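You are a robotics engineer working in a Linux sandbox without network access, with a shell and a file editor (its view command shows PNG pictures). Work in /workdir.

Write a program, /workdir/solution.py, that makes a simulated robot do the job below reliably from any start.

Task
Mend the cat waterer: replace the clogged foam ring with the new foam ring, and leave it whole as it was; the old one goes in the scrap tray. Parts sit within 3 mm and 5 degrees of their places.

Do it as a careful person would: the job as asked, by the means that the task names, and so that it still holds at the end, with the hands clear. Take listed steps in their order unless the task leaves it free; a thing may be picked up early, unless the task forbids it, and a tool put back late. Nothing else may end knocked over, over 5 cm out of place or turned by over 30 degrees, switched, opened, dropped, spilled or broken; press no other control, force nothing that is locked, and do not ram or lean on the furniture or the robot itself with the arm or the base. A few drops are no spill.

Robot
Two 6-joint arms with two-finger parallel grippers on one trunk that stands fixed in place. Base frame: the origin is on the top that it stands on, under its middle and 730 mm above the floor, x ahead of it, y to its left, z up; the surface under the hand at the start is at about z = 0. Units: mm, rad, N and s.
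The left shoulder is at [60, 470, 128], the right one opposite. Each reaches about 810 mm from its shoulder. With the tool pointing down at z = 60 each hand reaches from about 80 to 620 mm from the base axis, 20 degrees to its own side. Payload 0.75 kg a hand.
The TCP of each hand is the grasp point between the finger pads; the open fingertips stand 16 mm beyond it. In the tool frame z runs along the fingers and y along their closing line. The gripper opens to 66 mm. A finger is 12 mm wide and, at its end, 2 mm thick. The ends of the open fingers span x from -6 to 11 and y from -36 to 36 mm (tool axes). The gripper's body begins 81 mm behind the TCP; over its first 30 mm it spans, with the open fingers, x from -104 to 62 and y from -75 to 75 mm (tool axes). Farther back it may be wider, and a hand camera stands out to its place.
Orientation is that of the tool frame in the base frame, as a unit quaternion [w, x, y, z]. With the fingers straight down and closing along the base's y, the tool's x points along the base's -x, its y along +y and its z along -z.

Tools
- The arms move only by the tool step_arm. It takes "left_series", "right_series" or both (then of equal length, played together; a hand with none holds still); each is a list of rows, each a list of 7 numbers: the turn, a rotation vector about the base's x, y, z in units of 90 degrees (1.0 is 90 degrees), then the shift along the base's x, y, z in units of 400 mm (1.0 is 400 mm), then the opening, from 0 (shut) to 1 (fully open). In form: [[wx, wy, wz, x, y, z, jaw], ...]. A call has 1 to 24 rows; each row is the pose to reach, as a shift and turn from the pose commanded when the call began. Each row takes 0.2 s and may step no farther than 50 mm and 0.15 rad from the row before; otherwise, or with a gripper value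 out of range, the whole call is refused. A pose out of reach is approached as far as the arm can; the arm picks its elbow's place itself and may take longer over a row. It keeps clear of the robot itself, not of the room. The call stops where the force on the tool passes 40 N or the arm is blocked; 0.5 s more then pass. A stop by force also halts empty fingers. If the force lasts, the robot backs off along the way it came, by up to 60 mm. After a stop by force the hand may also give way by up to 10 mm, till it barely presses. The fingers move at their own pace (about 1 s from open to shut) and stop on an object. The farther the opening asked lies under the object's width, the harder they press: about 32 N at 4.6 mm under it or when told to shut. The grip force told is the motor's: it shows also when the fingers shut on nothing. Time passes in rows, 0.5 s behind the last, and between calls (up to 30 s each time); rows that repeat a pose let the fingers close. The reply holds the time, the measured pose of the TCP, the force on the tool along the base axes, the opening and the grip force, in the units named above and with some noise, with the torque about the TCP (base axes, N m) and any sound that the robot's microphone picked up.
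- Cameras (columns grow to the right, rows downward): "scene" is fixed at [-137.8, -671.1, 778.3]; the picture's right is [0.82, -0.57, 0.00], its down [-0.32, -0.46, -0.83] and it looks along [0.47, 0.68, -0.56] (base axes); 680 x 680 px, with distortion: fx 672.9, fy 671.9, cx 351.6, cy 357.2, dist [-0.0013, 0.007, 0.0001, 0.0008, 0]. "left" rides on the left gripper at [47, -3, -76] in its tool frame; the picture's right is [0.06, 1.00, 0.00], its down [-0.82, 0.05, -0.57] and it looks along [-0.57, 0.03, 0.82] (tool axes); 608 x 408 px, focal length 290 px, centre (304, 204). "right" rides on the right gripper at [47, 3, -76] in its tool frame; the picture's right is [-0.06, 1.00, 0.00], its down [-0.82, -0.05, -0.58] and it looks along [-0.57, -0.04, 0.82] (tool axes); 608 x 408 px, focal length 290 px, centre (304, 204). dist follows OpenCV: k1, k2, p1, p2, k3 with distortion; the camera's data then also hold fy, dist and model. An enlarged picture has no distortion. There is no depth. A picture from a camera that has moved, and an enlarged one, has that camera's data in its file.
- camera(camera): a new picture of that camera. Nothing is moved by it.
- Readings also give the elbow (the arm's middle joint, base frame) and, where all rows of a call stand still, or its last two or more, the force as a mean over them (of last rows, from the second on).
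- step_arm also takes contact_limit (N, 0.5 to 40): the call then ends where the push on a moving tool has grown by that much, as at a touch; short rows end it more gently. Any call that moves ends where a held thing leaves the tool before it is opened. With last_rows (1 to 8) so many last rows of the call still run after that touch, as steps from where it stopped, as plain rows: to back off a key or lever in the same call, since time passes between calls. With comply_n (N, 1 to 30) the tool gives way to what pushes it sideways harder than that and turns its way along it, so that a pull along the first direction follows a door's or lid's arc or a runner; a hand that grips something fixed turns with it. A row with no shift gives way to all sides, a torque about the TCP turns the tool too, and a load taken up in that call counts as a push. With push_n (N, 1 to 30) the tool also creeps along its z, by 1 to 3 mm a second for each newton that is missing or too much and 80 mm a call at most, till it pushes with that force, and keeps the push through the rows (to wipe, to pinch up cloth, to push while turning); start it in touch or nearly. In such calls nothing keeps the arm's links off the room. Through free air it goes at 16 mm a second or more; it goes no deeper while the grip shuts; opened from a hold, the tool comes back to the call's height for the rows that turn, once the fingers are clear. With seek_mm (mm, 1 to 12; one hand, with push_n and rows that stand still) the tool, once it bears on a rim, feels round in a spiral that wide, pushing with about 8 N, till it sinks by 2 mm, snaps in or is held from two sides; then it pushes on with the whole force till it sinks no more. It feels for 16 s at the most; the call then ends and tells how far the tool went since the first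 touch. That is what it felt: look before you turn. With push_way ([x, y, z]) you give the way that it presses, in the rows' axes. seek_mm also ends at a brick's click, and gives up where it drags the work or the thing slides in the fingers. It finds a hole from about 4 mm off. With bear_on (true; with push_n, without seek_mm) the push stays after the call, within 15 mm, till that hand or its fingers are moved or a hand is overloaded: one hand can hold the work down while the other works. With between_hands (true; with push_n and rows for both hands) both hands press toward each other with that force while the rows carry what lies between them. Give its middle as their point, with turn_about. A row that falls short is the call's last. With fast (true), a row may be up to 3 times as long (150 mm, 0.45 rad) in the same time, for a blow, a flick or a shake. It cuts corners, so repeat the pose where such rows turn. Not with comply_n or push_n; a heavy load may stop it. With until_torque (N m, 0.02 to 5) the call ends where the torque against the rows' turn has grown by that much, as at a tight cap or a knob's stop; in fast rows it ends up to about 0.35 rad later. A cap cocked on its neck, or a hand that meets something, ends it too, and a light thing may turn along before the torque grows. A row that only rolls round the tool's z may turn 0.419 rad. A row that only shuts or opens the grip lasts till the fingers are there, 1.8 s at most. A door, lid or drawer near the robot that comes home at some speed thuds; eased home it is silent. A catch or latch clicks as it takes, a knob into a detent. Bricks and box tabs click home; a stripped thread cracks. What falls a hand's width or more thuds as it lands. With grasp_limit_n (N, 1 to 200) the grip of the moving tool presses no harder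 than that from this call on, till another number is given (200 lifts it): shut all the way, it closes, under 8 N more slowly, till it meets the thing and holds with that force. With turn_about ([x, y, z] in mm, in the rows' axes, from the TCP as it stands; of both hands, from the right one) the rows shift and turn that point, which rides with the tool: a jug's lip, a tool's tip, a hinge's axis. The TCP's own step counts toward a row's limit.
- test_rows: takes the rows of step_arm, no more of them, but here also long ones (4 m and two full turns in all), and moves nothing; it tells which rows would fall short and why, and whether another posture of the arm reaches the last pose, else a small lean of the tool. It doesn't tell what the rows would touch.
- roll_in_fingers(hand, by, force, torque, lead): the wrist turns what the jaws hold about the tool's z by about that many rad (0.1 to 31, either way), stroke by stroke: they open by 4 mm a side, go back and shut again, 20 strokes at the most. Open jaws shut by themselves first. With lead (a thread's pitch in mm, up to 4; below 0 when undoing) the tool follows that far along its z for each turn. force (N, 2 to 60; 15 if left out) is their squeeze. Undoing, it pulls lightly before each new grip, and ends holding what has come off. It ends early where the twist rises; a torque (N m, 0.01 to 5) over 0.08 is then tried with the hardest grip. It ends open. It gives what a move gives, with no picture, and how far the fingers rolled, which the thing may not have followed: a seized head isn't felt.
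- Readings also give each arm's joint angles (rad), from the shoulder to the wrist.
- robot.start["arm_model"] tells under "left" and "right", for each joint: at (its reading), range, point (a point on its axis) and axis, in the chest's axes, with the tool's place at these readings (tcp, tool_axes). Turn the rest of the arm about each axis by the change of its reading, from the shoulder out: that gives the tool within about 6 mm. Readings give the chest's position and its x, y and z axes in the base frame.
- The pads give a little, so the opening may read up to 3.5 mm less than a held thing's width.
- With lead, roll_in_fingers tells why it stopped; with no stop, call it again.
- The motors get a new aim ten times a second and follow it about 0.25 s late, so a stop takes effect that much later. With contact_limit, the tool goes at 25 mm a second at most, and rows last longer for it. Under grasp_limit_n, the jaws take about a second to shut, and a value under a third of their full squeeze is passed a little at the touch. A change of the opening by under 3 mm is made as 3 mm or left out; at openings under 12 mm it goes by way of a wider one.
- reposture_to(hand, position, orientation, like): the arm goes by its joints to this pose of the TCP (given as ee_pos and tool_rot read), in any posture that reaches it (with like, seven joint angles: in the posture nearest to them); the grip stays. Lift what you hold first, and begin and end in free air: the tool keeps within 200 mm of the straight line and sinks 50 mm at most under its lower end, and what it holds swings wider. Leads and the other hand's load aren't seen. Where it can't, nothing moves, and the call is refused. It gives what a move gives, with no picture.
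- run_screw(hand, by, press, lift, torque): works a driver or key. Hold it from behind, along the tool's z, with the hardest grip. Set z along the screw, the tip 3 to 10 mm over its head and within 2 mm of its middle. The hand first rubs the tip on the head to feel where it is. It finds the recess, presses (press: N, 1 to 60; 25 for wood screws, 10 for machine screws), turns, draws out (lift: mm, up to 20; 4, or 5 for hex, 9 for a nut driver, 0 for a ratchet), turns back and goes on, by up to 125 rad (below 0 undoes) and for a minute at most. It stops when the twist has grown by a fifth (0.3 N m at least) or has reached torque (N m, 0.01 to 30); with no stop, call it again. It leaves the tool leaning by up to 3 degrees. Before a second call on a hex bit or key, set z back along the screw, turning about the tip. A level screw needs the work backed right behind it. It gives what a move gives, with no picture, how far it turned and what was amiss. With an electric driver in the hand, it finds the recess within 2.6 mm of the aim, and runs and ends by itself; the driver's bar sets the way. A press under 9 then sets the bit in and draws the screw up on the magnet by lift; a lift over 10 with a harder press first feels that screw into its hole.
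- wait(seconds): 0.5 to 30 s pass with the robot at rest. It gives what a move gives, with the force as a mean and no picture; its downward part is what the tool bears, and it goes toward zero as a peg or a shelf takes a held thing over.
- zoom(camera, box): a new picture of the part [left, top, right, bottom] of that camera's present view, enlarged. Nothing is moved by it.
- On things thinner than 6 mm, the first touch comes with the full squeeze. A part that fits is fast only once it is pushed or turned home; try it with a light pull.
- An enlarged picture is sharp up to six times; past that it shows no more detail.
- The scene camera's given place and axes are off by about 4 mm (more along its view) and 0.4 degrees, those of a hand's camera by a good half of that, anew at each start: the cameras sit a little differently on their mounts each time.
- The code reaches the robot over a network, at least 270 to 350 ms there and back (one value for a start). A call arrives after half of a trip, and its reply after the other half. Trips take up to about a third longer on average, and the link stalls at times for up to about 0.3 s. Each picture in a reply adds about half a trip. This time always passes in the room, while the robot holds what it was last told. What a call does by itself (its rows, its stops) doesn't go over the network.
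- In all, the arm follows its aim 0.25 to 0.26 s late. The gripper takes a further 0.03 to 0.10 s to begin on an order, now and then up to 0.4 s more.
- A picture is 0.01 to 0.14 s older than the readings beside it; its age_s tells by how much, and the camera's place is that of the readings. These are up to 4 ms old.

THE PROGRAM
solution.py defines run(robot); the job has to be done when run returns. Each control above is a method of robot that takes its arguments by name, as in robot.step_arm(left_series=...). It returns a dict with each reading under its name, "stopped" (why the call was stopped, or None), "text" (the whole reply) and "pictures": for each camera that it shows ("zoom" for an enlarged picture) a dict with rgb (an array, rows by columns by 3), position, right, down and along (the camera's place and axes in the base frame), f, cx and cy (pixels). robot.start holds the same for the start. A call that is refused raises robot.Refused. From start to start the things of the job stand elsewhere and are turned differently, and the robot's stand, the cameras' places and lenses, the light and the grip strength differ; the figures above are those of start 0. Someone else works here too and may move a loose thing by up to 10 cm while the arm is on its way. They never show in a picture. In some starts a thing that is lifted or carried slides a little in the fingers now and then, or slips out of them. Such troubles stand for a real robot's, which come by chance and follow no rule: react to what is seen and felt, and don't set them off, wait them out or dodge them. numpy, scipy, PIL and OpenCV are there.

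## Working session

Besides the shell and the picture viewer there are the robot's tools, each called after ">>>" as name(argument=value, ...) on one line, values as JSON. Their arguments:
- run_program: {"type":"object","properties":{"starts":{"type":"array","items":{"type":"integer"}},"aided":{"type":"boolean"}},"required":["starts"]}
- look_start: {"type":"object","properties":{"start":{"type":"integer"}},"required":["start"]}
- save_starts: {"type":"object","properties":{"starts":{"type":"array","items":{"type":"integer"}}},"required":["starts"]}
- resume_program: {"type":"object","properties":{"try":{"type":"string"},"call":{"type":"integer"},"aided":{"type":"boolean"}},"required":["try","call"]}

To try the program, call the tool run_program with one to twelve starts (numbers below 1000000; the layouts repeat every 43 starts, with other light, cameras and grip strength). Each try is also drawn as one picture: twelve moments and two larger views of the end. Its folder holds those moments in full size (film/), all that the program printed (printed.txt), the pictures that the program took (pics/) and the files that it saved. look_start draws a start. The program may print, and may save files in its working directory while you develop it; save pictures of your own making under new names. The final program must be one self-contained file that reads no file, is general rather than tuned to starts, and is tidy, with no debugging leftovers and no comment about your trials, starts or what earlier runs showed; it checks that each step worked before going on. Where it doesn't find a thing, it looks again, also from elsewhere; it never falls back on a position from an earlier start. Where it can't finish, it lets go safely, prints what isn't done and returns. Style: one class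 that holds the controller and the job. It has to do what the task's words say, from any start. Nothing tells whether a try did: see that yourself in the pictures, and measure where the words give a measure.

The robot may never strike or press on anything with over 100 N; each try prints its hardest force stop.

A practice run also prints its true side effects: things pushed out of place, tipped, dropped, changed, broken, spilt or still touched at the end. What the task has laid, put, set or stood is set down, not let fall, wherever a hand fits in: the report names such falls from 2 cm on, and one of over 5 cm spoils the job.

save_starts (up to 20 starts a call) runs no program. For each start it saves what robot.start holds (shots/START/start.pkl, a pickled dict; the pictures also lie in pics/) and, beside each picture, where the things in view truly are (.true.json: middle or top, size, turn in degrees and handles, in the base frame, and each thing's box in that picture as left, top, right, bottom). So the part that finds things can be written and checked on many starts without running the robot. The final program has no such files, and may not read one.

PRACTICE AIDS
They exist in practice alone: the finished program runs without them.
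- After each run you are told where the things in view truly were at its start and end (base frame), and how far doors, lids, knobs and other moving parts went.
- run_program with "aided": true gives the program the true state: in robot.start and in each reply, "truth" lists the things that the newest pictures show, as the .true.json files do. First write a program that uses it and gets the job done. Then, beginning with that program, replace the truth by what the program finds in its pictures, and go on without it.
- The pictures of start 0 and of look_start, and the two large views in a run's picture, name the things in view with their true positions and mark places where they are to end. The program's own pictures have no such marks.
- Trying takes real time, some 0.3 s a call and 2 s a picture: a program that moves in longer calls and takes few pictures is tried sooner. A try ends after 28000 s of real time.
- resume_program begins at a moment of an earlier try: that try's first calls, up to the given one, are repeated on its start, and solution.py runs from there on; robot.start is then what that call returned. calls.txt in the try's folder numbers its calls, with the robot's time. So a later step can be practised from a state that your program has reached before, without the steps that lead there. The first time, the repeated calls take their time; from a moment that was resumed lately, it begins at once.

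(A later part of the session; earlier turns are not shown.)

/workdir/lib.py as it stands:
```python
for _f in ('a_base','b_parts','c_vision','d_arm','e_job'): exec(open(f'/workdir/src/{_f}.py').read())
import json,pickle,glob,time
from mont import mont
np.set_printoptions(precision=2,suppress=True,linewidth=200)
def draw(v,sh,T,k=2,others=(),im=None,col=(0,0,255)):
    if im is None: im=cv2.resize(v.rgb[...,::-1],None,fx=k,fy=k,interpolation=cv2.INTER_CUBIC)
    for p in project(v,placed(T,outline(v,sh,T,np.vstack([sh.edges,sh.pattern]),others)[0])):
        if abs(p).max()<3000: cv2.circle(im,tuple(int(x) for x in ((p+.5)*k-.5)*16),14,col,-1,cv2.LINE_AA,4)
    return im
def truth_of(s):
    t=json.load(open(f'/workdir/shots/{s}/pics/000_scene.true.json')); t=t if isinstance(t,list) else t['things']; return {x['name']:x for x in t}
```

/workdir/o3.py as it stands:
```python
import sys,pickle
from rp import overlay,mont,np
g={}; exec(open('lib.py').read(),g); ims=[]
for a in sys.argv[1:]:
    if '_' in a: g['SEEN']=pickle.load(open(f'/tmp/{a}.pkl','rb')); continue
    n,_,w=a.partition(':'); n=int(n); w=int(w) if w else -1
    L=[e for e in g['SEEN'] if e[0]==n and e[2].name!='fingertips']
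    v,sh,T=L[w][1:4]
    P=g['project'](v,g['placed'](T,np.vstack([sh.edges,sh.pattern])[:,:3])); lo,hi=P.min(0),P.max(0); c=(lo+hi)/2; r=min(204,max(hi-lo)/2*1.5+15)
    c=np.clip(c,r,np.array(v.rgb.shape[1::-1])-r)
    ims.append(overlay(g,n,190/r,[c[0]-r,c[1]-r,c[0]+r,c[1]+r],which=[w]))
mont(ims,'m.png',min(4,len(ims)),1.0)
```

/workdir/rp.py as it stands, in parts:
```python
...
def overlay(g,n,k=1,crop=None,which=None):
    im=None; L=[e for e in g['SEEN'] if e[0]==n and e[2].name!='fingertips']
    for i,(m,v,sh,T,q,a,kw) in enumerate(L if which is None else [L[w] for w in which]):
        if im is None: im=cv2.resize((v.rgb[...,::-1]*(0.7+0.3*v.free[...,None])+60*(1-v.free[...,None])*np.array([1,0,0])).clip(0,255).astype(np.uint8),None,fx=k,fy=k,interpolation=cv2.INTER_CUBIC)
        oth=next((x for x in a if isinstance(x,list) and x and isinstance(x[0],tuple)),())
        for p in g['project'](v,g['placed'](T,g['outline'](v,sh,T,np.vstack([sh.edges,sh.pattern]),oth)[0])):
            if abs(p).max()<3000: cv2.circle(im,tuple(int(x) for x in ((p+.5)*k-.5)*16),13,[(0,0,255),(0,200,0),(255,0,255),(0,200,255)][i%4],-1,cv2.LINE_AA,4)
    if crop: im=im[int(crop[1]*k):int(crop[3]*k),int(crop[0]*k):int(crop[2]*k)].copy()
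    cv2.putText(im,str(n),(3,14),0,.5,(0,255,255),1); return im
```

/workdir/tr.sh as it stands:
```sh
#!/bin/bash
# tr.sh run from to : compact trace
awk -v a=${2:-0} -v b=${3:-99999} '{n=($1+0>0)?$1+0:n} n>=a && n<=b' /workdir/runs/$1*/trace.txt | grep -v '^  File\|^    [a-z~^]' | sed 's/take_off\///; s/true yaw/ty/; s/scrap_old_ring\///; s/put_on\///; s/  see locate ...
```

```bash
cd /workdir && python3 o3.py 027_start0 49:0 51 54 63 027_start7 52 54 && cp m.png m1.png && ./tr.sh 027_start0 76 100 | grep -v "see flower" | cut -c1-120 | head -30; ./tr.sh 027_start0 150 185 | cut -c1-140 | head -40
```

```text
150 L take/find/travel [320.8 153.3 194.7] F [-1.7, 1.7, -2.1] gap 65.9 0.0 
151 see waterer [358.9 154.4 8.2] [0.1 0.3 0. ] q 0.62 err [-0.9 4.4 -0.8] ty -90.0 tilt 0
151 ref waterer [358.8 154.5 8.2] [0.1 0.4 0.1] q 0.63 err [-0.9 4.4 -0.8] ty -90.0 tilt 0
151 see riser tube [358.8 154.1 9. ] [-0. 0.3 -0.1] q 0.62 err [-0.8 4.1 -1.5] ty -90.0 tilt 0
152 R take/grasp/hold_down [352.5 75.8 101.4] F [-2.5, -3.7, 0.9] gap 0.0 18.9 
153 R take/grasp/hold_down/settle [357.1 77.5 102.3] F [-3.9, -2.7, 1.1] gap 0.0 19.7 
154 R take/grasp/hold_down/lower [360.5 79. 90.5] F [0.4, 0.7, 2.3] gap 0.0 19.0 row 7: touch
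155 R take/grasp/hold_down/load [360.6 79.2 90.2] F [-4.63, -4.82, 24.19] gap 0.0 19.0 
156 L take/grasp/travel [359.5 155.7 162.8] F [0.5, -0.5, 1.1] gap 65.9 0.1 
157 see waterer [358.9 154.4 8.2] [0.2 0.4 0.1] q 0.66 err [-0.9 4.3 -0.8] ty -90.0 tilt 0
157 ref waterer [358.8 154.4 8.2] [0.2 0.4 0.1] q 0.67 err [-0.9 4.3 -0.8] ty -90.0 tilt 0
157 see riser tube [358.9 154. 9. ] [-0. 0.2 -0. ] q 0.77 err [-0.8 4.1 -1.5] ty -90.0 tilt 0
158 L take/grasp/settle [362.8 154.2 153.2] F [0.3, 0.1, 1.4] gap 35.9 0.2 
159 L take/grasp/lower [362.9 153.5 116.8] F [0.6, 0.6, 0.8] gap 35.9 0.0 
160 L take/grasp/set_jaw [361.9 153.2 114.6] F [-0.06, -0.22, 1.84] gap 14.4 31.9 
161 L take/grasp/pull_loose/load [363.1 153.9 120.2] F [-0.63, 0.52, -2.33] gap 14.4 31.7 
162 L take/grasp/pull_loose/load [366.6 150.8 130.7] F [0.35, 0.11, -2.01] gap 14.4 32.1 
163 see riser tube [361.9 150. 25.9] [-0.3 1. -0.3] q 0.69 err [-1.6 4.4 -0.6] ty -90.0 tilt 1
164 L take/grasp [363. 154.7 175.7] F [0.3, -0.2, -1.3] gap 14.4 32.0 
165 R take/grasp/let_up/load [361.9 81. 93.3] F [-1.67, -2.52, 0.3] gap 0.0 19.5 
166 R take/grasp/let_up [364.2 83.9 111.9] F [-0.4, 0.1, -1.3] gap 0.0 18.8 
167 R take/grasp/let_up/stand_by/travel [322.9 -180.1 251.8] F [1.9, 2.5, 0.7] gap 65.5 0.2 
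168 L take/grasp [239.6 63.8 180.9] F [0.5, 0.2, 1.3] gap 14.4 32.0 
169 L take/grasp [233.6 62.2 111.2] F [-0.3, 0.3, 0.8] gap 14.4 31.6 
!! DROP riser tube (-130, -90, 50, 60, 25)
170 L take/grasp/set_jaw [234.3 63.3 109.6] F [-0.12, 0.35, 1.36] gap 65.9 0.1 
171 L take/grasp [230.5 63.9 172.6] F [0.1, -0.1, -1.5] gap 65.9 0.1 
!! The riser tube slipped from the fingers.
172 L withdraw/set_jaw [230.6 64. 173.2] F [-0.08, -0.43, -2.13] gap 65.9 0.2 
173 L withdraw [230.6 63.4 189.6] F [0.2, -0.5, -1.7] gap 65.9 0.1 
174 R withdraw/set_jaw [322.7 -181.5 252.5] F [2.15, 2.12, 0.51] gap 65.5 0.0 
175 R withdraw [322.2 -182. 252.2] F [0.6, 1.0, 0.0] gap 65.5 0.0 
176 L take/find/travel [152.9 79.8 157.5] F [-0.6, 0.0, 0.9] gap 65.9 0.0 
177 see riser tube [263.2 16.7 0.8] [-32. -36. -43.8] q 0.14 err [-15.4 -3.4 19.4] ty -133.0 tilt 102
177 see riser tube [263.9 16. -0.7] [-32.1 -35.8 -44.1] q 0.15 err [-14.4 -4. 18.1] ty -133.0 tilt 102
177 see riser tube [379.3 94.8 18.9] [-31. -41. -41.6] q 0.28 err [93.7 73.2 29.6] ty -133.0 tilt 102
177 see riser tube [363.7 92.8 26.9] [-29.7 -39.9 -37.7] q 0.27 err [79.6 69.5 41.8] ty -133.0 tilt 102
178 L take/find/travel [140.5 82.3 238. ] F [1.1, 0.7, -1.2] gap 65.9 0.0 
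179 see riser tube [259.5 21.6 8. ] [-33. -36.4 -44.1] q 0.19 err [-19.7 3. 24.3] ty -133.0 tilt 102
179 see riser tube [258.1 20.3 7.1] [-33.3 -35.9 -44.9] q 0.18 err [-20.4 2.1 23.8] ty -133.0 tilt 102Traceback (most recent call last):
    m, n = a.shape[-2:]
    ^^^^
ValueError: not enough values to unpack (expected 2, got 0)

During handling of the above exception, another exception occurred:

Traceback (most recent call last):
  File "/workdir/o3.py", line 11, in <module>
    ims.append(overlay(g,n,190/r,[c[0]-r,c[1]-r,c[0]+r,c[1]+r],which=[w]))
               ~~~~~~~^^^^^^^^^^^^^^^^^^^^^^^^^^^^^^^^^^^^^^^^^^^^^^^^^^^
  File "/workdir/rp.py", line 18, in overlay
    for p in g['project'](v,g['placed'](T,g['outline'](v,sh,T,np.vstack([sh.edges,sh.pattern]),oth)[0])):
                                          ~~~~~~~~~~~~^^^^^^^^^^^^^^^^^^^^^^^^^^^^^^^^^^^^^^^^^^^^^
  File "<string>", line 75, in outline
numpy.linalg.LinAlgError: 0-dimensional array given. Array must be at least two-dimensional
```

View /workdir/m1.png

```text
The path /workdir/m1.png does not exist. Please provide a valid path.
```

```bash
cd /workdir && sed -i 's/and isinstance(x\[0\],tuple)),())/and isinstance(x[0],tuple) and isinstance(x[0][0],list)),())/' rp.py && ./tr.sh 027_start0 179 200 | grep "see\|!!\|lower\|set_jaw" | grep -v withdraw | cut -c1-140 | head -14;  python3 o3.py 027_start0 49:0 51 54 63 179 181 027_start7 52 54
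```

```text
179 see riser tube [259.5 21.6 8. ] [-33. -36.4 -44.1] q 0.19 err [-19.7 3. 24.3] ty -133.0 tilt 102
179 see riser tube [258.1 20.3 7.1] [-33.3 -35.9 -44.9] q 0.18 err [-20.4 2.1 23.8] ty -133.0 tilt 102
179 see riser tube [188.4 118.3 27.7] [-33. -44.6 -54.7] q 0.31 err [-102.3 99.7 22.6] ty -133.0 tilt 102
179 see riser tube [179.6 129.3 -7.2] [-28.9 -38.2 -39.4] q 0.29 err [-102.1 104.9 11.9] ty -133.0 tilt 102
179 see_fallen riser tube [209.1 255.2 12.2] [25.5 44.5 3.3] q 0.79 err [43.7 154.4 22.9] ty -133.0 tilt 102
!! The riser tube has fallen over.
181 see riser tube [208.5 248.8 6.1] [25.7 40.4 2.1] q 0.46 err [37.2 147.7 25.4] ty -133.0 tilt 102
181 see riser tube [212.4 248.4 0.8] [26.1 40.4 2.5] q 0.41 err [41.1 146.7 19.6] ty -133.0 tilt 102
183 see riser tube [198.4 248.3 12.1] [23.8 40.9 3.1] q 0.43 err [27.8 149.9 32.6] ty -133.0 tilt 102
183 see riser tube [197.5 246.8 17.9] [22.2 40.8 7.2] q 0.43 err [26.8 150.6 40.1] ty -133.0 tilt 102
185 see riser tube [175.2 269.9 25.4] [28.9 44.1 -8.1] q 0.49 err [9.1 164.3 32. ] ty -133.0 tilt 102
185 see riser tube [198. 248. 12.2] [24.4 41.7 3. ] q 0.44 err [28.6 148.8 30.5] ty -133.0 tilt 102
187 L take/stand_up/grasp/lower [260.9 215.2 67.9] F [0.2, 0.2, 1.8] gap 35.9 0.0 
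189 L take/stand_up/grasp/set_jaw [260.6 213.3 68.3] F [-1.08, 1.91, 0.46] gap 0.0 24.7 
```

View /workdir/m.png

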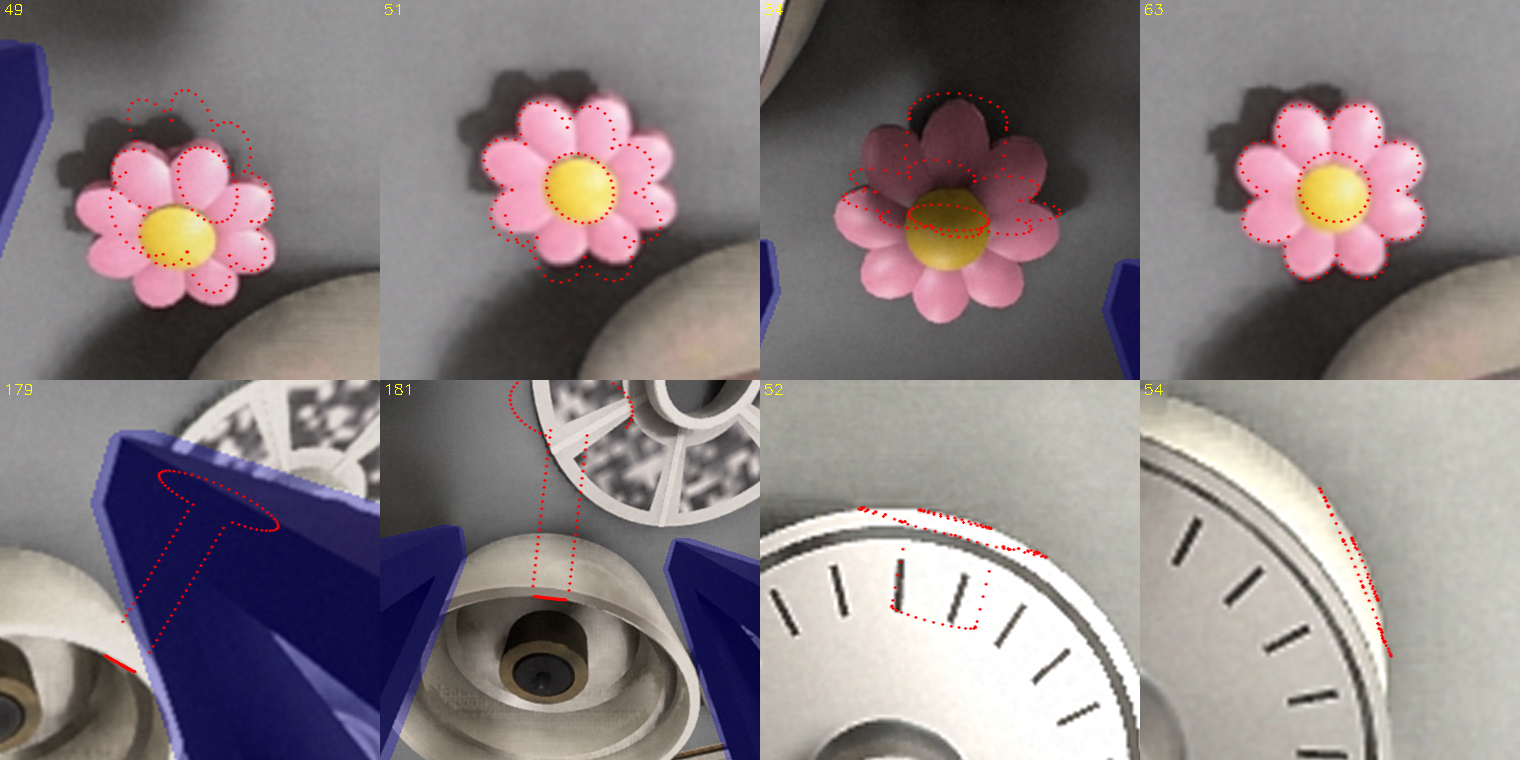

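```bash
cd /workdir && ls && wc -l src/*.py && cat build.sh && cat src/a_base.py src/b_parts.py
```

```text
__pycache__
an.py
arm.py
b1.py
b2.py
b3.py
b4.py
b5.py
ba.py
ba2.py
ba3.py
ba4.py
build.sh
chk.py
devlib.py
devlib2.py
dr.py
ed.py
ev.py
exp.py
explib.py
f1.py
f2.py
f3.py
final.py
fr.py
g1.py
g2.py
geo.py
k1.py
lib.py
m.png
mont.py
o1.py
o2.py
o3.py
pics
rp.py
runs
shots
sim0.py
solution.py
src
src_026
src_027
st.sh
start0
summ.py
t_cam.py
t_disc.py
t_mv.py
t_scene.py
t_spot.py
t_tip.py
tr.sh
vis.py
x1.py
   70 src/a_base.py
  124 src/b_parts.py
  237 src/c_vision.py
   97 src/d_arm.py
  668 src/e_job.py
  100 src/z_dev.py
 1296 total
#!/bin/bash
# usage: build.sh [final | 'python tail']
cd /workdir
cat src/a_base.py src/b_parts.py src/c_vision.py src/d_arm.py src/e_job.py > final.py
if [ "$1" = final ]; then cp final.py solution.py; else cat final.py src/z_dev.py > solution.py; echo "${1:-def run(robot): dev(robot)}" >> solution.py; fi
python3 -m py_compile solution.py
python3 chk.py
import contextlib
import itertools
from types import SimpleNamespace

import cv2
import numpy as np
from numpy.linalg import inv, norm
from scipy.optimize import least_squares
from scipy.spatial.transform import Rotation

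DEG = np.pi / 180
PAD = 3.0   # the middle of the finger pads lies this far along the tool's x from the TCP


# ---------------------------------------------------------------- poses (4 x 4 matrices)

def frame(pos=(0, 0, 0), turn=(0, 0, 0)):
    """The pose with this position and this rotation vector."""
    pose = np.eye(4)
    pose[:3, :3], pose[:3, 3] = cv2.Rodrigues(np.array(turn, float))[0], pos
    return pose


def frame_of_axes(pos, axes):
    """The pose with this position and these x, y and z axes."""
    return frame(pos, Rotation.from_matrix(np.transpose(axes)).as_rotvec())


def between(a, b):
    """The shift and turn, in base axes, that lead from pose a to pose b."""
    return np.r_[b[:3, 3] - a[:3, 3], Rotation.from_matrix(b[:3, :3] @ a[:3, :3].T).as_rotvec()]


def moved(pose, shift, turn=(0, 0, 0)):
    """A pose after a shift and a turn about its own origin, both in base axes."""
    out = frame(turn=turn) @ pose
    out[:3, 3] = pose[:3, 3] + shift
    return out


def at_height(pose, z):
    return moved(pose, (0, 0, z - pose[2, 3]))


def placed(pose, points):
    return points @ pose[:3, :3].T + pose[:3, 3]


def tilt(pose):
    return np.arccos(np.clip(pose[2, 2], -1, 1))


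def heading(pose):
    return np.arctan2(pose[1, 0] - pose[0, 1], pose[0, 0] + pose[1, 1])


def hand_pose(pos, yaw=0.0, lean=0.0):
    """A tool pose with the fingers down, or leaning toward the direction yaw."""
    return frame(pos, (0, 0, yaw)) @ frame(turn=(0, np.pi - lean, 0))


def grid(*axes):
    return np.stack(np.meshgrid(*axes, indexing="ij"), -1).reshape(-1, len(axes))


def span(reach, step):
    count = int(np.ceil(reach / step))
    return np.linspace(-reach, reach, 2 * count + 1)


# ---------------------------------------------------------------- the parts
# Heights count from the basin's foot with the waterer whole, so a part in its place has the basin's pose.
# Edges are rows of a point and a direction; solids are rings (r0, r1, z0, z1); walls are (r, z0, z1).

COLOURS = {"pink": (335, 28, 0.10), "green": (145, 35, 0.16),       # hue, width, least saturation
           "blue": (212, 22, 0.40), "red": (357, 16, 0.45)}


def line(a, b, count):
    way = np.subtract(b, a)
    return np.c_[a + np.outer((np.arange(count) + 0.5) / count, way), np.tile(way / norm(way), (count, 1))]


def repeated(count, edges):
    turns = [frame(turn=(0, 0, 2 * np.pi * i / count)) for i in range(count)]
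    return np.vstack([np.c_[placed(t, edges[:, :3]), placed(t, edges[:, 3:])] for t in turns])


def circles(*rings):
    return np.vstack([repeated(int(np.clip(2 * r, 30, 110)), np.array([[r, 0, z, 0, 1, 0.0]])) for r, z in rings])


def bars(count, r0, r1, z, inner, outer):
    return repeated(count, np.vstack([line((r0, s * inner, z), (r1, s * outer, z), 3) for s in (-0.5, 0.5)]))


def petals():
    a = np.linspace(-1.7, 1.7, 11)
    return repeated(8, np.c_[18 + 8.6 * np.cos(a), 7.1 * np.sin(a), 0 * a + 129.3, -1.2 * np.sin(a), np.cos(a), 0 * a])


def tint(name, r, z):
    return name, circles((r, z))[::3, :3]


def make_part(name, edges, solids, **more):
    """Besides its shape, a part has the height of its foot and top and the room that it takes with the hand round
    it. The grip on it has a height, a turn, a width, and the openings asked before and in it.
    Slants are the angles, in degrees, at which it may lie after a fall."""
    plain = dict(pattern=np.zeros((0, 6)), fold=0, walls=[], tints=[], room=50, twist=0, opening=66, pinch=0,
                 slants=(15, 30), pose=None, heading=0.0)
    return SimpleNamespace(name=name, edges=edges, solids=solids, **{**plain, **more})


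def make_ring(name, tints):
    """A foam ring stays round only while the fingers barely close on it."""
    return make_part(name, circles((27.9, 36), (19.6, 36.6), (27.9, 6.2), (19.7, 6.5)), [(19.7, 28, 6, 36.5)],
                     walls=[(28, 6, 36)], tints=tints, foot=6, top=38, grip=34, width=54, pinch=54,
                     slants=(25, 55, 90))


def make_parts():
    basin = make_part(
        "basin", circles((84.7, 67.7), (79.3, 68.3), (77.9, 48.6), (70, 48.6), (70, 11), (64, 5), (79, 3),
                         (17.4, 39), (19, 37.3), (19, 6), (4.3, 50.5)),
        [(79.5, 84, 49, 68), (70, 79, 0, 49), (0, 70, 0, 5), (0, 18.8, 5, 38.5)], walls=[(19, 8, 36)],
        foot=0, top=70, room=88, grip=0)
    riser = make_part(
        "riser tube", circles((26, 40.5), (6.8, 120.8), (4.8, 121)), [(0, 26, 39, 41), (0, 7.5, 41, 121)],
        walls=[(7.9, 48, 118)], foot=39, top=122, grip=108, width=14.5, opening=36, slants=(20, 40, 60, 78))
    tray = make_part(
        "filter tray", circles((75.3, 62.3), (70.8, 62.1), (70.8, 54.5), (14.3, 86), (8.7, 86)),
        [(9, 14.3, 54, 86), (71, 75.3, 50, 62), (9, 75, 50, 54.5)], pattern=bars(18, 30, 63, 54.5, 2.3, 2.3),
        fold=18, tints=[tint("green", 73, 62)], foot=50, top=86, room=77, grip=82, width=30, opening=52)
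    carbon = make_part(
        "carbon filter", circles((67.8, 61), (60.7, 61), (29.5, 61), (20.4, 81.1), (16.5, 82)),
        [(16.5, 20.4, 61, 82), (16.5, 67.8, 54, 61)], pattern=bars(6, 33, 59, 61, 8, 14),
        fold=6, foot=54, top=82, room=68, grip=83, width=40.7, opening=62)
    lid = make_part(
        "steel top", circles((86, 77.4), (85.6, 71), (81.7, 77.7), (78.1, 72.9), (28.5, 73.5), (25.2, 99.2),
                             (21.5, 99.5)),
        [(21.5, 26, 74, 99.5), (81.7, 86, 70, 77.4), (21.5, 86, 70, 73)], pattern=bars(24, 62, 74, 73.3, 2.3, 2.3),
        walls=[(26.6, 78, 97)], fold=24, foot=64, top=100, room=87, grip=96, width=53.5)
    flower = make_part(
        "flower spout", circles((9.8, 132.3), (12, 108)), [(0, 21, 126, 129), (0, 12, 108, 126)], pattern=petals(),
        walls=[(12, 108, 124)], tints=[tint("pink", 18, 130)], fold=8, foot=108, top=136, grip=132, width=50,
        twist=67.5 * DEG, slants=(30, 57, 90, 165))
    old, new = make_ring("clogged foam ring", []), make_ring("new foam ring", [tint("blue", 24, 37)])
    return basin, old, new, riser, tray, carbon, lid, flower


def joined(parts):
    """These parts in their places as one shape, with the colours of the top one and the pattern of the top disc."""
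    disc = max(reversed(parts), key=lambda part: part.fold > 0 and part.room > 60)
    return make_part("waterer", np.vstack([part.edges for part in parts]), sum((part.solids for part in parts), []),
                     walls=sum((part.walls for part in parts), []), tints=parts[-1].tints,
                     pattern=disc.pattern, fold=disc.fold)


def squashed(ring, gap, across):
    """A foam ring between fingers that close along the direction across."""
    scale = np.eye(3) - max(0, 1 - gap / 55.6) * np.outer(across, across)
    return make_part(ring.name, ring.edges @ np.kron(np.eye(2), scale), ring.solids, tints=ring.tints)


def lowest(part, pose):
    """The height of a part's lowest point at this pose."""
    return min(z * pose[2, 2] - r * np.sin(tilt(pose)) for _, r, *ends in part.solids for z in ends) + pose[2, 3]


def resting(part, pose, place):
    """This pose shifted till the part's middle is over a place and its lowest point at the height of that."""
    middle = placed(pose, np.array([0, 0, (part.foot + part.top) / 2]))
    return moved(pose, place - np.r_[middle[:2], lowest(part, pose)])


def finger(side, gap, length):
    """Corners of a finger's end and of its cross-section some way back, in the tool frame."""
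    return np.array([[PAD + x * (4.6 + 0.19 * back), side * (gap / 2 + out * (4.2 + 0.44 * back)), 16 - back]
                     for back in (0, length) for x, out in ((-1, 0), (1, 0), (1, 1), (-1, 1))])


def hand_points(gap):
    """Points on the fingers and on the near end of the gripper's body, in the tool frame."""
    body = grid(np.linspace(-104, 62, 12), np.linspace(-75, 75, 11), [-81])
    return np.vstack([body] + [finger(side, gap, back) for side in (-1, 1) for back in range(12, 97, 12)])


def fingertips(gap):
    ends = [finger(side, gap, 20) for side in (-1, 1)]
    return make_part("fingertips", np.vstack([line(c[a], c[b], 8) for c in ends
                                              for a, b in ((0, 1), (0, 4), (2, 6))]), [])
```

```bash
cd /workdir && cat src/c_vision.py
```

```text
# ---------------------------------------------------------------- pictures

def make_view(picture):
    """A picture with its camera's pose, and a mask of the pixels that count."""
    rgb = np.ascontiguousarray(picture["rgb"], np.uint8)
    pose = frame_of_axes(picture["position"], [picture["right"], picture["down"], picture["along"]])
    return SimpleNamespace(rgb=rgb, pose=pose, f=float(picture["f"]), maps={},
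                           centre=np.array([picture["cx"], picture["cy"]]) - 0.5,
                           free=np.ones(rgb.shape[:2], np.float32))


def project(view, points):
    local = (points - view.pose[:3, 3]) @ view.pose[:3, :3]
    return local[..., :2] / np.maximum(local[..., 2:], 1.0) * view.f + view.centre


def sample(image, pixels):
    """The values of an image at these pixels; zero outside it."""
    flat = np.clip(pixels, -9, 9999).reshape(-1, 2).astype(np.float32)
    values = cv2.remap(image, np.resize(flat, (len(flat) // 1000 + 1, 1000, 2)), None, cv2.INTER_LINEAR)
    return values.reshape(-1, *image.shape[2:])[:len(flat)].reshape(pixels.shape[:-1] + image.shape[2:])


def slopes(view, blur):
    """The structure tensor of the picture's colours, relative to the brightness around."""
    if blur not in view.maps:
        smooth = cv2.GaussianBlur(view.rgb.astype(np.float32), (0, 0), blur)
        dx, dy = (cv2.Sobel(smooth, -1, i, 1 - i, scale=blur / 8) for i in (1, 0))
        gain = view.free / (cv2.GaussianBlur(smooth.mean(2), (0, 0), 8) + 30) ** 2
        view.maps[blur] = np.dstack([(dx * dx).mean(2), (dx * dy).mean(2), (dy * dy).mean(2)]) * gain[..., None]
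    return view.maps[blur]


def contrast(view, pixels, normals, blur):
    """How strongly the colour changes across these normals."""
    tensor, nx, ny = sample(slopes(view, blur), pixels), normals[..., 0], normals[..., 1]
    across = tensor[..., 0] * nx * nx + 2 * tensor[..., 1] * nx * ny + tensor[..., 2] * ny * ny
    along = tensor[..., 0] + tensor[..., 2] - across
    return np.sqrt(np.maximum(across - 2 * along, 0))


def colour_mask(view, name):
    """The pixels of this colour. Pale colours also count where the picture is overexposed."""
    if name not in view.maps:
        hue, width, least = COLOURS[name]
        hsv = cv2.cvtColor(cv2.GaussianBlur(view.rgb, (0, 0), 0.8).astype(np.float32) / 255, cv2.COLOR_RGB2HSV)
        near = np.abs((hsv[..., 0] - hue + 180) % 360 - 180) < width
        washed_out = (hsv[..., 2] > 0.92) & (least < 0.38)
        view.maps[name] = (near & (hsv[..., 1] > least) & (hsv[..., 2] > 0.08) | washed_out) * view.free
    return view.maps[name]


def hidden(solids, points, eye):
    """Which points these solid rings hide from the eye."""
    ray, out = eye - points, np.zeros(len(points), bool)
    rise = np.where(np.abs(ray[:, 2]) < 1e-6, 1e-6, ray[:, 2])
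    nearest = -(points[:, :2] * ray[:, :2]).sum(1) / ((ray[:, :2] ** 2).sum(1) + 1e-9)
    for r0, r1, z0, z1 in solids:
        ends = np.sort((np.array([[z0 + 0.6], [z1 - 0.6]]) - points[:, 2]) / rise, axis=0).clip(0, 1)
        a, b, c = (norm(points[:, :2] + ray[:, :2] * s[:, None], axis=1) for s in (*ends, nearest.clip(*ends)))
        out |= (ends[1] > ends[0]) & (c < r1 - 0.3) & (np.maximum(a, b) > r0 + 0.3)
    return out


def outline(view, shape, pose, edges, others=()):
    """Of these edges and the shape's walls, the points that nothing hides, and their normals in the picture."""
    eye = placed(inv(pose), view.pose[:3, 3])
    for r, z0, z1 in shape.walls if edges is not shape.pattern else ():
        side = np.arccos(min(1, r / (norm(eye[:2]) + 1e-6)))
        for a in np.arctan2(eye[1], eye[0]) + np.array([side, -side] if side > 0.5 else []):
            x, y = r * np.cos(a), r * np.sin(a)
            edges = np.vstack([edges, line((x, y, z0), (x, y, z1), int(z1 - z0) // 3)])
    edges = edges[~hidden(shape.solids, edges[:, :3], eye)]
    for solids, place in others:
        local = inv(place)
        edges = edges[~hidden(solids, placed(local @ pose, edges[:, :3]), placed(local, view.pose[:3, 3]))]
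    points = edges[:, :3]
    way = project(view, placed(pose, points + 0.1 * edges[:, 3:])) - project(view, placed(pose, points))
    return points, way[:, ::-1] * [-1, 1] / (norm(way, axis=1, keepdims=True) + 1e-9)


def search(view, shape, pose, shifts, others, blur):
    """The shift of a pose at which the shape's plain edges and colours fit best, and how well."""
    points, normals = outline(view, shape, pose, shape.edges, others)
    score = np.ones(len(shifts))
    for name, spots in shape.tints:
        pixels = project(view, placed(pose, spots) + shifts[:, None])
        share = sample(colour_mask(view, name), pixels).sum(1) / (sample(view.free, pixels).sum(1) + 1)
        score *= np.minimum(1, 2 * share)
    keep, thin = score > 0.3, slice(None, None, len(points) // 200 + 1)
    if not keep.any() or len(points) < 8:
        return 0.0, pose
    pixels = project(view, placed(pose, points[thin]) + shifts[keep, None])
    strength, seen = contrast(view, pixels, normals[thin], blur), sample(view.free, pixels).sum(1)
    score = score[keep] * (strength / (strength + 0.03)).sum(1) / (seen + 0.25 * pixels.shape[1])
    return score.max(), moved(pose, shifts[keep][score.argmax()])


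def align_pattern(view, shape, pose, others):
    """The pose turned about its axis, by the least angle, till its slots, spokes or petals fit."""
    def score(turned):
        points, normals = outline(view, shape, turned, shape.pattern, others)
        pixels = project(view, placed(turned, points))[:, None] + normals[:, None] * span(1.5, 0.75)[:, None]
        strength = contrast(view, pixels, normals[:, None], 0.8)
        return (strength / (strength + 0.05)).sum() / (sample(view.free, pixels).sum() + 25)
    return max((pose @ frame(turn=(0, 0, a)) for a in span(np.pi / shape.fold, DEG)), key=score)


def match(view, shape, pose, reach, others):
    """For each edge point in sight, how far off along its normal the picture shows an edge, and how clearly."""
    points, normals = outline(view, shape, pose, np.vstack([shape.edges, shape.pattern]), others)
    pixels = project(view, placed(pose, points))
    seen = sample(view.free, pixels) > 0.99
    points, normals, pixels, steps = points[seen], normals[seen], pixels[seen], span(reach + 0.5, 0.5)
    strength = contrast(view, pixels[:, None] + normals[:, None] * steps[:, None], normals[:, None], 0.8)
    before, here, after = strength[:, :-2], strength[:, 1:-1], strength[:, 2:]
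    clear = ((here >= before) & (here > after) & (here > 0.006)) * here / (here + 0.02)
    best = np.arange(len(points)), (clear * np.exp(-(steps[1:-1] / reach) ** 2)).argmax(1)
    bend = np.minimum(before[best] - 2 * here[best] + after[best], -1e-9)
    off = steps[1:-1][best[1]] + np.clip(0.25 * (before[best] - after[best]) / bend, -0.5, 0.5)
    return points, normals, off, clear[best]


def refine(view, shape, pose, spread, others=(), reaches=(5, 3, 2, 1.5), prior=None):
    """Fits a pose to the picture's edges; spread tells how far (mm, rad) it may be off its prior.
    Gives the pose and the share of the outline that the picture bears out."""
    middle = frame((0, 0, shape.edges[:, 2].mean()))
    pose, prior = pose @ middle, (pose if prior is None else prior) @ middle
    spread, quality = np.array(spread, float), 0.0
    for reach in reaches:
        points, normals, off, clear = match(view, shape, pose @ inv(middle), reach, others)
        if len(points) < 20:
            return pose @ inv(middle), 0.0
        points = points - middle[:3, 3]

        def across(candidate):
            return (project(view, placed(candidate, points)) * normals).sum(1)
        target = across(pose) + off
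        nudges = np.diag([0.1, 0.1, 0.1, 1e-3, 1e-3, 1e-3])
        slope = np.array([(across(moved(pose, n[:3], n[3:])) - across(pose)) / n.sum() for n in nudges]).T
        for _ in range(5):
            miss = target - across(pose)
            weight = clear ** 2 / (1 + (4 * miss / reach) ** 2) * min(1, 150 / len(points))
            step = np.linalg.solve(slope.T * weight @ slope + np.diag(spread ** -2),
                                   slope.T * weight @ miss + between(pose, prior) / spread ** 2)
            pose = moved(pose, step[:3], step[3:])
        quality = (np.minimum(1, 2 * clear) * np.exp(-(miss / 0.8) ** 2)).sum() / (len(points) + 10)
    return pose @ inv(middle), quality


def scan(view, shape, guess, reach, rise, others, blur=1.6):
    """Searches within reach of a guess, tile by tile, since the outline changes with the line of sight."""
    step = 1.4 * blur * norm(placed(guess, shape.edges[:, :3]).mean(0) - view.pose[:3, 3]) / view.f
    count = int(np.ceil(reach / 45))
    tiles = (np.arange(count) * 2 + 1 - count) * reach / count
    shifts = grid(span(reach / count, step), span(reach / count, step), span(rise, 2 * step))
    return [search(view, shape, moved(guess, tile), shifts, others, blur) for tile in grid(tiles, tiles, [0])]


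def best_of(finds, count):
    return [pose for score, pose in sorted(finds, key=lambda find: -find[0])[:count] if score > 0]


def locate(view, shape, guess, reach, spread, others=()):
    """The pose of a shape within reach of a guess, and the share of its outline that the picture bears out."""
    middle = frame((0, 0, shape.edges[:, 2].mean()))

    def fit(pose, reaches):
        pose = align_pattern(view, shape, pose, others) if shape.fold else pose
        turn = frame(turn=(0, 0, heading(inv(guess) @ pose)))
        prior = moved(guess @ turn, between(guess @ middle, pose @ middle)[:3] * [1, 1, 0])
        return refine(view, shape, pose, spread, others, reaches, prior)
    fits = [fit(pose, (5, 3, 2, 1.5)) for pose in best_of(scan(view, shape, guess, reach, spread[2], others), 3)]
    best, quality = max(fits + [(guess, 0.0)], key=lambda found: found[1])
    for _ in range(4):      # circles one within another mislead the fit, so it is also begun nearer, farther and tipped
        if not 0.2 < quality < 0.85:
            break
        ray, before = (best @ middle - view.pose)[:3, 3], quality
        tip = ray * [1, 1, 0] / norm(ray[:2]) * spread[4]
        nudges = [np.r_[ray * 0.02, 0, 0, 0], np.r_[0, 0, 0, np.cross(tip, [0, 0, 1])], np.r_[0, 0, 0, tip]]
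        for nudge in [sign * nudge for nudge in nudges for sign in (-1, 1)] + [np.zeros(6)]:
            start = moved(best @ middle, nudge[:3], nudge[3:]) @ inv(middle)
            best, quality = max((best, quality), fit(start, (2.5, 2, 1.5)), key=lambda found: found[1])
        if quality < before + 0.01:
            break
    return best, quality


def locate_loose(view, shape, guess, reach, spread, others=()):
    """Locates a shape that may also have tipped, or lie higher or lower than it should."""
    pose, quality = locate(view, shape, guess, reach, spread, others)
    if quality < 0.6:
        other, rival = locate(view, shape, guess, reach, TIPPED, others)
        if rival > quality + 0.08:
            return other, rival
    return pose, quality


def locate_fallen(view, part, places, others):
    """Locates a part that may lie at any slant, within reach of one of these places and at about its height."""
    turns = [np.zeros(3)] + [slant * DEG * np.array([np.cos(a), np.sin(a), 0]) for slant in part.slants
                             for a in span(np.pi, 0.3 / np.sin(slant * DEG))[1:]]
    fits = [(part.pose, 0.0)]
    for place, reach in places:
        guesses = [resting(part, frame(turn=turn), place) for turn in turns]
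        finds = [find for guess in guesses for find in scan(view, part, guess, reach, 0, others, 2.2)]
        fits += [locate(view, part, pose, 4, FALLEN, others) for pose in best_of(finds, 6)]
    return max(fits, key=lambda found: found[1])


def locate_scrap_tray(view):
    """The pose of the red tray's rim, or None."""
    xs, ys = np.arange(-100, 800, 2.0), np.arange(-500, 900, 2.0)
    red = sample(colour_mask(view, "red"), project(view, grid(xs, ys, [30]))).reshape(len(xs), -1) > 0.5
    red = cv2.morphologyEx(red.astype(np.uint8), cv2.MORPH_CLOSE, np.ones((5, 5)))
    best, pose = 0.8, None
    for blob in cv2.findContours(red, cv2.RETR_EXTERNAL, cv2.CHAIN_APPROX_SIMPLE)[0]:
        (j, i), size, _ = cv2.minAreaRect(blob)
        short, long = 2 * min(size), 2 * max(size)
        fill = 4 * cv2.contourArea(cv2.convexHull(blob)) / (short * long + 1)
        if 85 < short < 145 and 105 < long < 165 and fill > best:
            best, pose = fill, frame((xs[0] + 2 * i, ys[0] + 2 * j, 30))
    return pose


def map_clutter(views, waterer):
    """For each cell of the bench, how far the views show it as other than bare and even: 0 to 1."""
    cells, total, count = grid(FLOOR_X, FLOOR_Y, [BOARD / 2]), 0.1, 0.1
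    for view in views:
        pixels, tensor = project(view, cells), slopes(view, 1.6)
        behind = hidden([(0, 95, 0, 85), (0, 35, 0, 145)], cells - waterer[:3, 3], (view.pose - waterer)[:3, 3])
        seen = sample(view.free, pixels) * ~behind
        total = total + seen * np.clip(np.sqrt(sample(tensor[..., 0] + tensor[..., 2], pixels)) / 0.03 - 0.7, 0, 1)
        count = count + seen
    return (total / count).reshape(len(FLOOR_X), -1).astype(np.float32)
```

```bash
cd /workdir && cat src/d_arm.py src/z_dev.py
```

```text
# ---------------------------------------------------------------- the arms' model

JOINTS = [0, 1, 3, 4, 5, 6]
PLAY = np.array([4.0, 19.0, 9.5, 5.5, 5.5, 5.0]) * 1e-3     # half the dead band that friction gives each joint, rad
STILL = np.array([0.6, 1.2, 1.2, 1.5, 1.2, 2.5]) * 1e-3     # smaller joint moves are left out
STIFFNESS = np.array([180, 180, 300, 75, 75, 30]) * 1e3     # N mm / rad


def told_pose(reply, name):
    w, x, y, z = reply[name + "_tool_rot"]
    return frame(reply[name + "_ee_pos"], Rotation.from_quat([x, y, z, w]).as_rotvec())


def make_arm(name, start):
    """An arm's geometry and state. Its true joint angles are q + skew; to rest at q it is aimed at q + sag,
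    give or take the play. Its camera is told to be at one pose on the tool, and truly lies off that by mount."""
    model, chest = start["arm_model"][name], np.array(start["chest position"])
    axes = np.array(model["axis"])[JOINTS]
    return SimpleNamespace(
        name=name, zero=np.array(model["at"])[JOINTS], axes=axes / norm(axes, axis=1, keepdims=True),
        points=np.array(model["point"])[JOINTS] + chest, tool=frame_of_axes(model["tcp"] + chest, model["tool_axes"]),
        camera=inv(told_pose(start, name)) @ make_view(start["pictures"][name]).pose, mount=np.zeros(3),
        skew=np.zeros(6), play=PLAY.copy(), sag=np.zeros(6), way=np.zeros(6), jaw=1.0, holds=None)


def outward(arm, pos):
    """The direction from the arm's shoulder to a place."""
    return np.arctan2(pos[1] - arm.points[0, 1], pos[0] - arm.points[0, 0])


def forward(arm, q):
    """The tool's pose and the Jacobian at the joint angles q."""
    chain, axes, points = np.eye(4), [], []
    for axis, point, angle in zip(arm.axes, arm.points, q - arm.zero):
        axes.append(chain[:3, :3] @ axis)
        points.append(placed(chain, point))
        chain = frame(points[-1], axes[-1] * angle) @ frame(-points[-1]) @ chain
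    pose = chain @ arm.tool
    return pose, np.c_[np.cross(axes, pose[:3, 3] - points), axes].T


def solve(arm, pose, q):
    """Joint angles near q that put the tool at this pose, or as near as they get."""
    weight = np.array([1, 1, 1, 200, 200, 200.0])
    for _ in range(30):
        now, jacobian = forward(arm, q)
        miss, jacobian = weight * between(now, pose), weight[:, None] * jacobian
        if np.abs(miss).max() < 0.01:
            break
        step = np.linalg.solve(jacobian.T @ jacobian + 25 * np.eye(6), jacobian.T @ miss)
        q = q + step / max(1, np.abs(step).max() / 0.3)
    return q


def plan(arm, poses):
    """Joint aims that lead the tool through these poses in spite of the friction, and each joint's last way."""
    q, held, lag, way, aims = arm.q, arm.q, arm.aim - arm.q - arm.sag, np.zeros(6), []
    for pose in poses:
        q = solve(arm, pose, q + arm.skew) - arm.skew
        moves = np.abs(q - held) > STILL
        way = np.where(moves, np.sign(q - held), way)
        held = np.where(moves | (way * (q - held) > 0), q, held)
        lag = np.where(way != 0, way * arm.play, np.clip(lag, -0.5 * arm.play, 0.5 * arm.play))
        aims.append(held + arm.sag + lag)
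    return aims, way


def learn(arm, before, ways):
    """Updates the middle and the width of each dead band after a move through free air."""
    lag, travel = arm.aim - arm.q, arm.q - before
    short = np.abs(travel).max() < 0.12
    for j, way in enumerate(ways):
        slid = way != 0 and (abs(travel[j]) > 0.0015 or not short)
        beyond = way * (lag[j] - arm.sag[j]) - arm.play[j]
        if slid or (way != 0 and beyond > 0):
            if short and way * arm.way[j] < 0:
                arm.play[j] = np.clip(arm.play[j] + 0.3 * beyond, 0.4 * PLAY[j], 3 * PLAY[j])
            arm.sag[j] = lag[j] - way * arm.play[j]
        if slid or not short:
            arm.way[j] = way


def fit_skew(arm, sights, place, doubt):
    """The joints' offsets and the waterer's pose that agree best with these sights of it, each one a pair of
    joint angles and its pose in the tool frame. It stands upright, within doubt (mm) of this place."""
    def misses(x):
        out = [x[:6] / 0.04, x[6:] / doubt]
        for q, seen in sights:
            pose = forward(arm, q + x[:6])[0] @ seen
            noise = (norm(seen[:3, 3]) / 200) ** 2
            miss = np.r_[(placed(pose, [0, 0, 70.0]) - [0, 0, 70] - place - x[6:]) / 0.8, pose[:2, 2] / 0.002] / noise
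            out.append(miss / (1 + miss @ miss / 50) ** 0.25)
        return np.concatenate(out)
    x = least_squares(misses, np.r_[arm.skew, 0, 0, 0], x_scale=[0.01] * 6 + [3] * 3).x
    return x[:6], place + x[6:]




# ================================================================ development harness (not part of the final file)
import pickle, sys, traceback, json, time
np.set_printoptions(precision=1, suppress=True, linewidth=220)
TRACE = open('trace.txt', 'w') if not globals().get('OFFLINE') else sys.stdout
_print = print
def T(*a): _print(*a, file=TRACE, flush=True)
def print(*a):
    T('!!', *a)
    if TRACE is not sys.stdout: _print(*a)
class Break(BaseException): pass
class Tape:
    brk = False
    """Logs every call; first replays the calls of an earlier run from its log."""
    def __init__(s, robot, replay=None, upto=0):
        s.r, s.log, s.n, s.upto, s.truth, s.last = robot, [], 0, upto, {}, None
        s.Refused = getattr(robot, 'Refused', KeyError)
        s.old = pickle.load(open(f'/workdir/runs/{replay}/log.pkl', 'rb')) if replay else None
        s.start = s.keep('start', {}, s.thaw(s.old[0][2]) if replay else dict(robot.start))
    def thaw(s, r):
        r = dict(r); r['pictures'] = {k: {**p, 'rgb': cv2.imdecode(p['png'], 1)} for k, p in r.get('pictures', {}).items()}; return r
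    def keep(s, name, kw, r):
        o = dict(r); o['pictures'] = {k: {**{a: b for a, b in p.items() if a != 'rgb'}, 'png': p['png'] if 'png' in p else cv2.imencode('.png', np.asarray(p['rgb'], np.uint8))[1]} for k, p in (r.get('pictures') or {}).items()}
        s.log.append((name, kw, o))
        if 'left_ee_pos' in r: s.last = r
        if o['pictures']: s.truth = {t['name']: t for t in r.get('truth') or []}
        return r
    def __getattr__(s, name):
        def call(**kw):
            if s.brk and s.n == s.upto: s.brk = False; raise Break()
            s.n += 1
            if s.old and s.n <= s.upto:
                if s.n >= len(s.old): raise SystemExit('end of log')
                assert s.old[s.n][0] == name, (s.n, s.old[s.n][0], name)
                return s.keep(name, s.old[s.n][1], s.thaw(s.old[s.n][2]))
            if s.r is None: raise SystemExit('end of replay')
            return s.keep(name, kw, getattr(s.r, name)(**kw))
        return call
    def save(s): pickle.dump(s.log, open('log.pkl', 'wb'))
def instrument(job, tape):
    g = globals(); depth = [0]
    def where(): return '/'.join(f.name for f in traceback.extract_stack() if f.name in vars(WatererRepair) and f.name not in ('mend', 'send', 'attempt'))
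    send = job.send
    def traced(arm, aims, **kw):
        try: return send(arm, aims, **kw)
        finally:
            r = tape.last; extra = [l for l in r['text'].split('\n') if not l.startswith(('left_', 'right_', 'time', 'chest', 'stopped')) and 'joints allow' not in l]
            T(tape.n, arm.name[0].upper(), where(), arm.pose[:3, 3], 'F', r.get(arm.name + '_mean force') or r[arm.name + '_force'], 'gap', arm.gap, r[arm.name + '_grip_force'], (r['stopped'] or '').replace('stopped in ', '').replace('the force on the tool changed by as much as was asked', 'touch')[:60], *extra)
    job.send = traced
    def wrap(name):
        f = g[name]
        def w(view, shape, *a, **k):
            depth[0] += 1
            try: pose, q = f(view, shape, *a, **k)
            finally: depth[0] -= 1
            if not depth[0]:
                t = next((t for n, t in tape.truth.items() if shape.name in n and 'leaflet' not in n), None); e = ''
                if t and 'centre' in t:
                    ref = next((p for p in job.parts if p.name == shape.name), job.basin)
                    e = 'err %s true yaw %s tilt %s' % (placed(pose, np.array([0, 0, (ref.foot + ref.top) / 2])) - t['centre'], t.get('yaw'), t.get('tilt'))
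                T(tape.n, '  see', name, shape.name, pose[:3, 3], np.degrees([-pose[1, 2], pose[0, 2], heading(pose)]), 'q %.2f' % q, e)
                if g.get('SEEN') is not None: SEEN.append((tape.n, SimpleNamespace(**vars(view)), shape, pose, q, a, k))
            return pose, q
        g[name] = w
    wrap('locate'); wrap('refine'); wrap('locate_fallen')
def dev(robot, replay=None, upto=0, body=None, after=None):
    tape = Tape(robot, replay, upto); job = WatererRepair(tape); instrument(job, tape); globals()['JOB'] = job
    tape.brk = bool(after)
    try:
        try: (body or WatererRepair.mend)(job)
        except Break: after(job, tape)
    except Exception: T(traceback.format_exc()[-1500:]); print(traceback.format_exc()[-120:])
    finally:
        if robot is not None: tape.save()
    for a in job.arms: T(a.name, 'skew', a.skew * 1e3, 'mount', a.mount, "play", a.play * 1e3)
    print('calls', tape.n, 'time', tape.last['time'])
    return job

def mishaps(plan):
    """plan: {(part name, nth lift): (dx, dy, height of lowest point or None, lean deg, yaw deg)}: the hand drops the part there"""
    def body(job):
        let_up, count = job.let_up, {}
        def hook():
            let_up()
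            for arm in job.arms:
                part = arm.holds
                if part is None or not any(f.name == 'grasp' for f in traceback.extract_stack()): continue
                count[part.name] = count.get(part.name, 0) + 1
                what = plan.get((part.name, count[part.name]))
                if not what: continue
                dx, dy, z, lean, yaw = what
                goal = moved(arm.pose, (dx, dy, 0))
                if lean: goal = hand_pose(goal[:3, 3], outward(arm, goal[:3, 3]) + yaw * DEG, lean * DEG)
                job.move(arm, goal)
                if z: job.move(arm, moved(goal, (0, 0, z - lowest(part, goal @ arm.held))), step=10)
                print('DROP', part.name, what)
                arm.holds = None; job.set_jaw(arm, 66); job.move(arm, moved(arm.pose, (0, 0, 60))); arm.holds = part; job.note_slip(arm)
        job.let_up = hook; job.mend()
    return body
```

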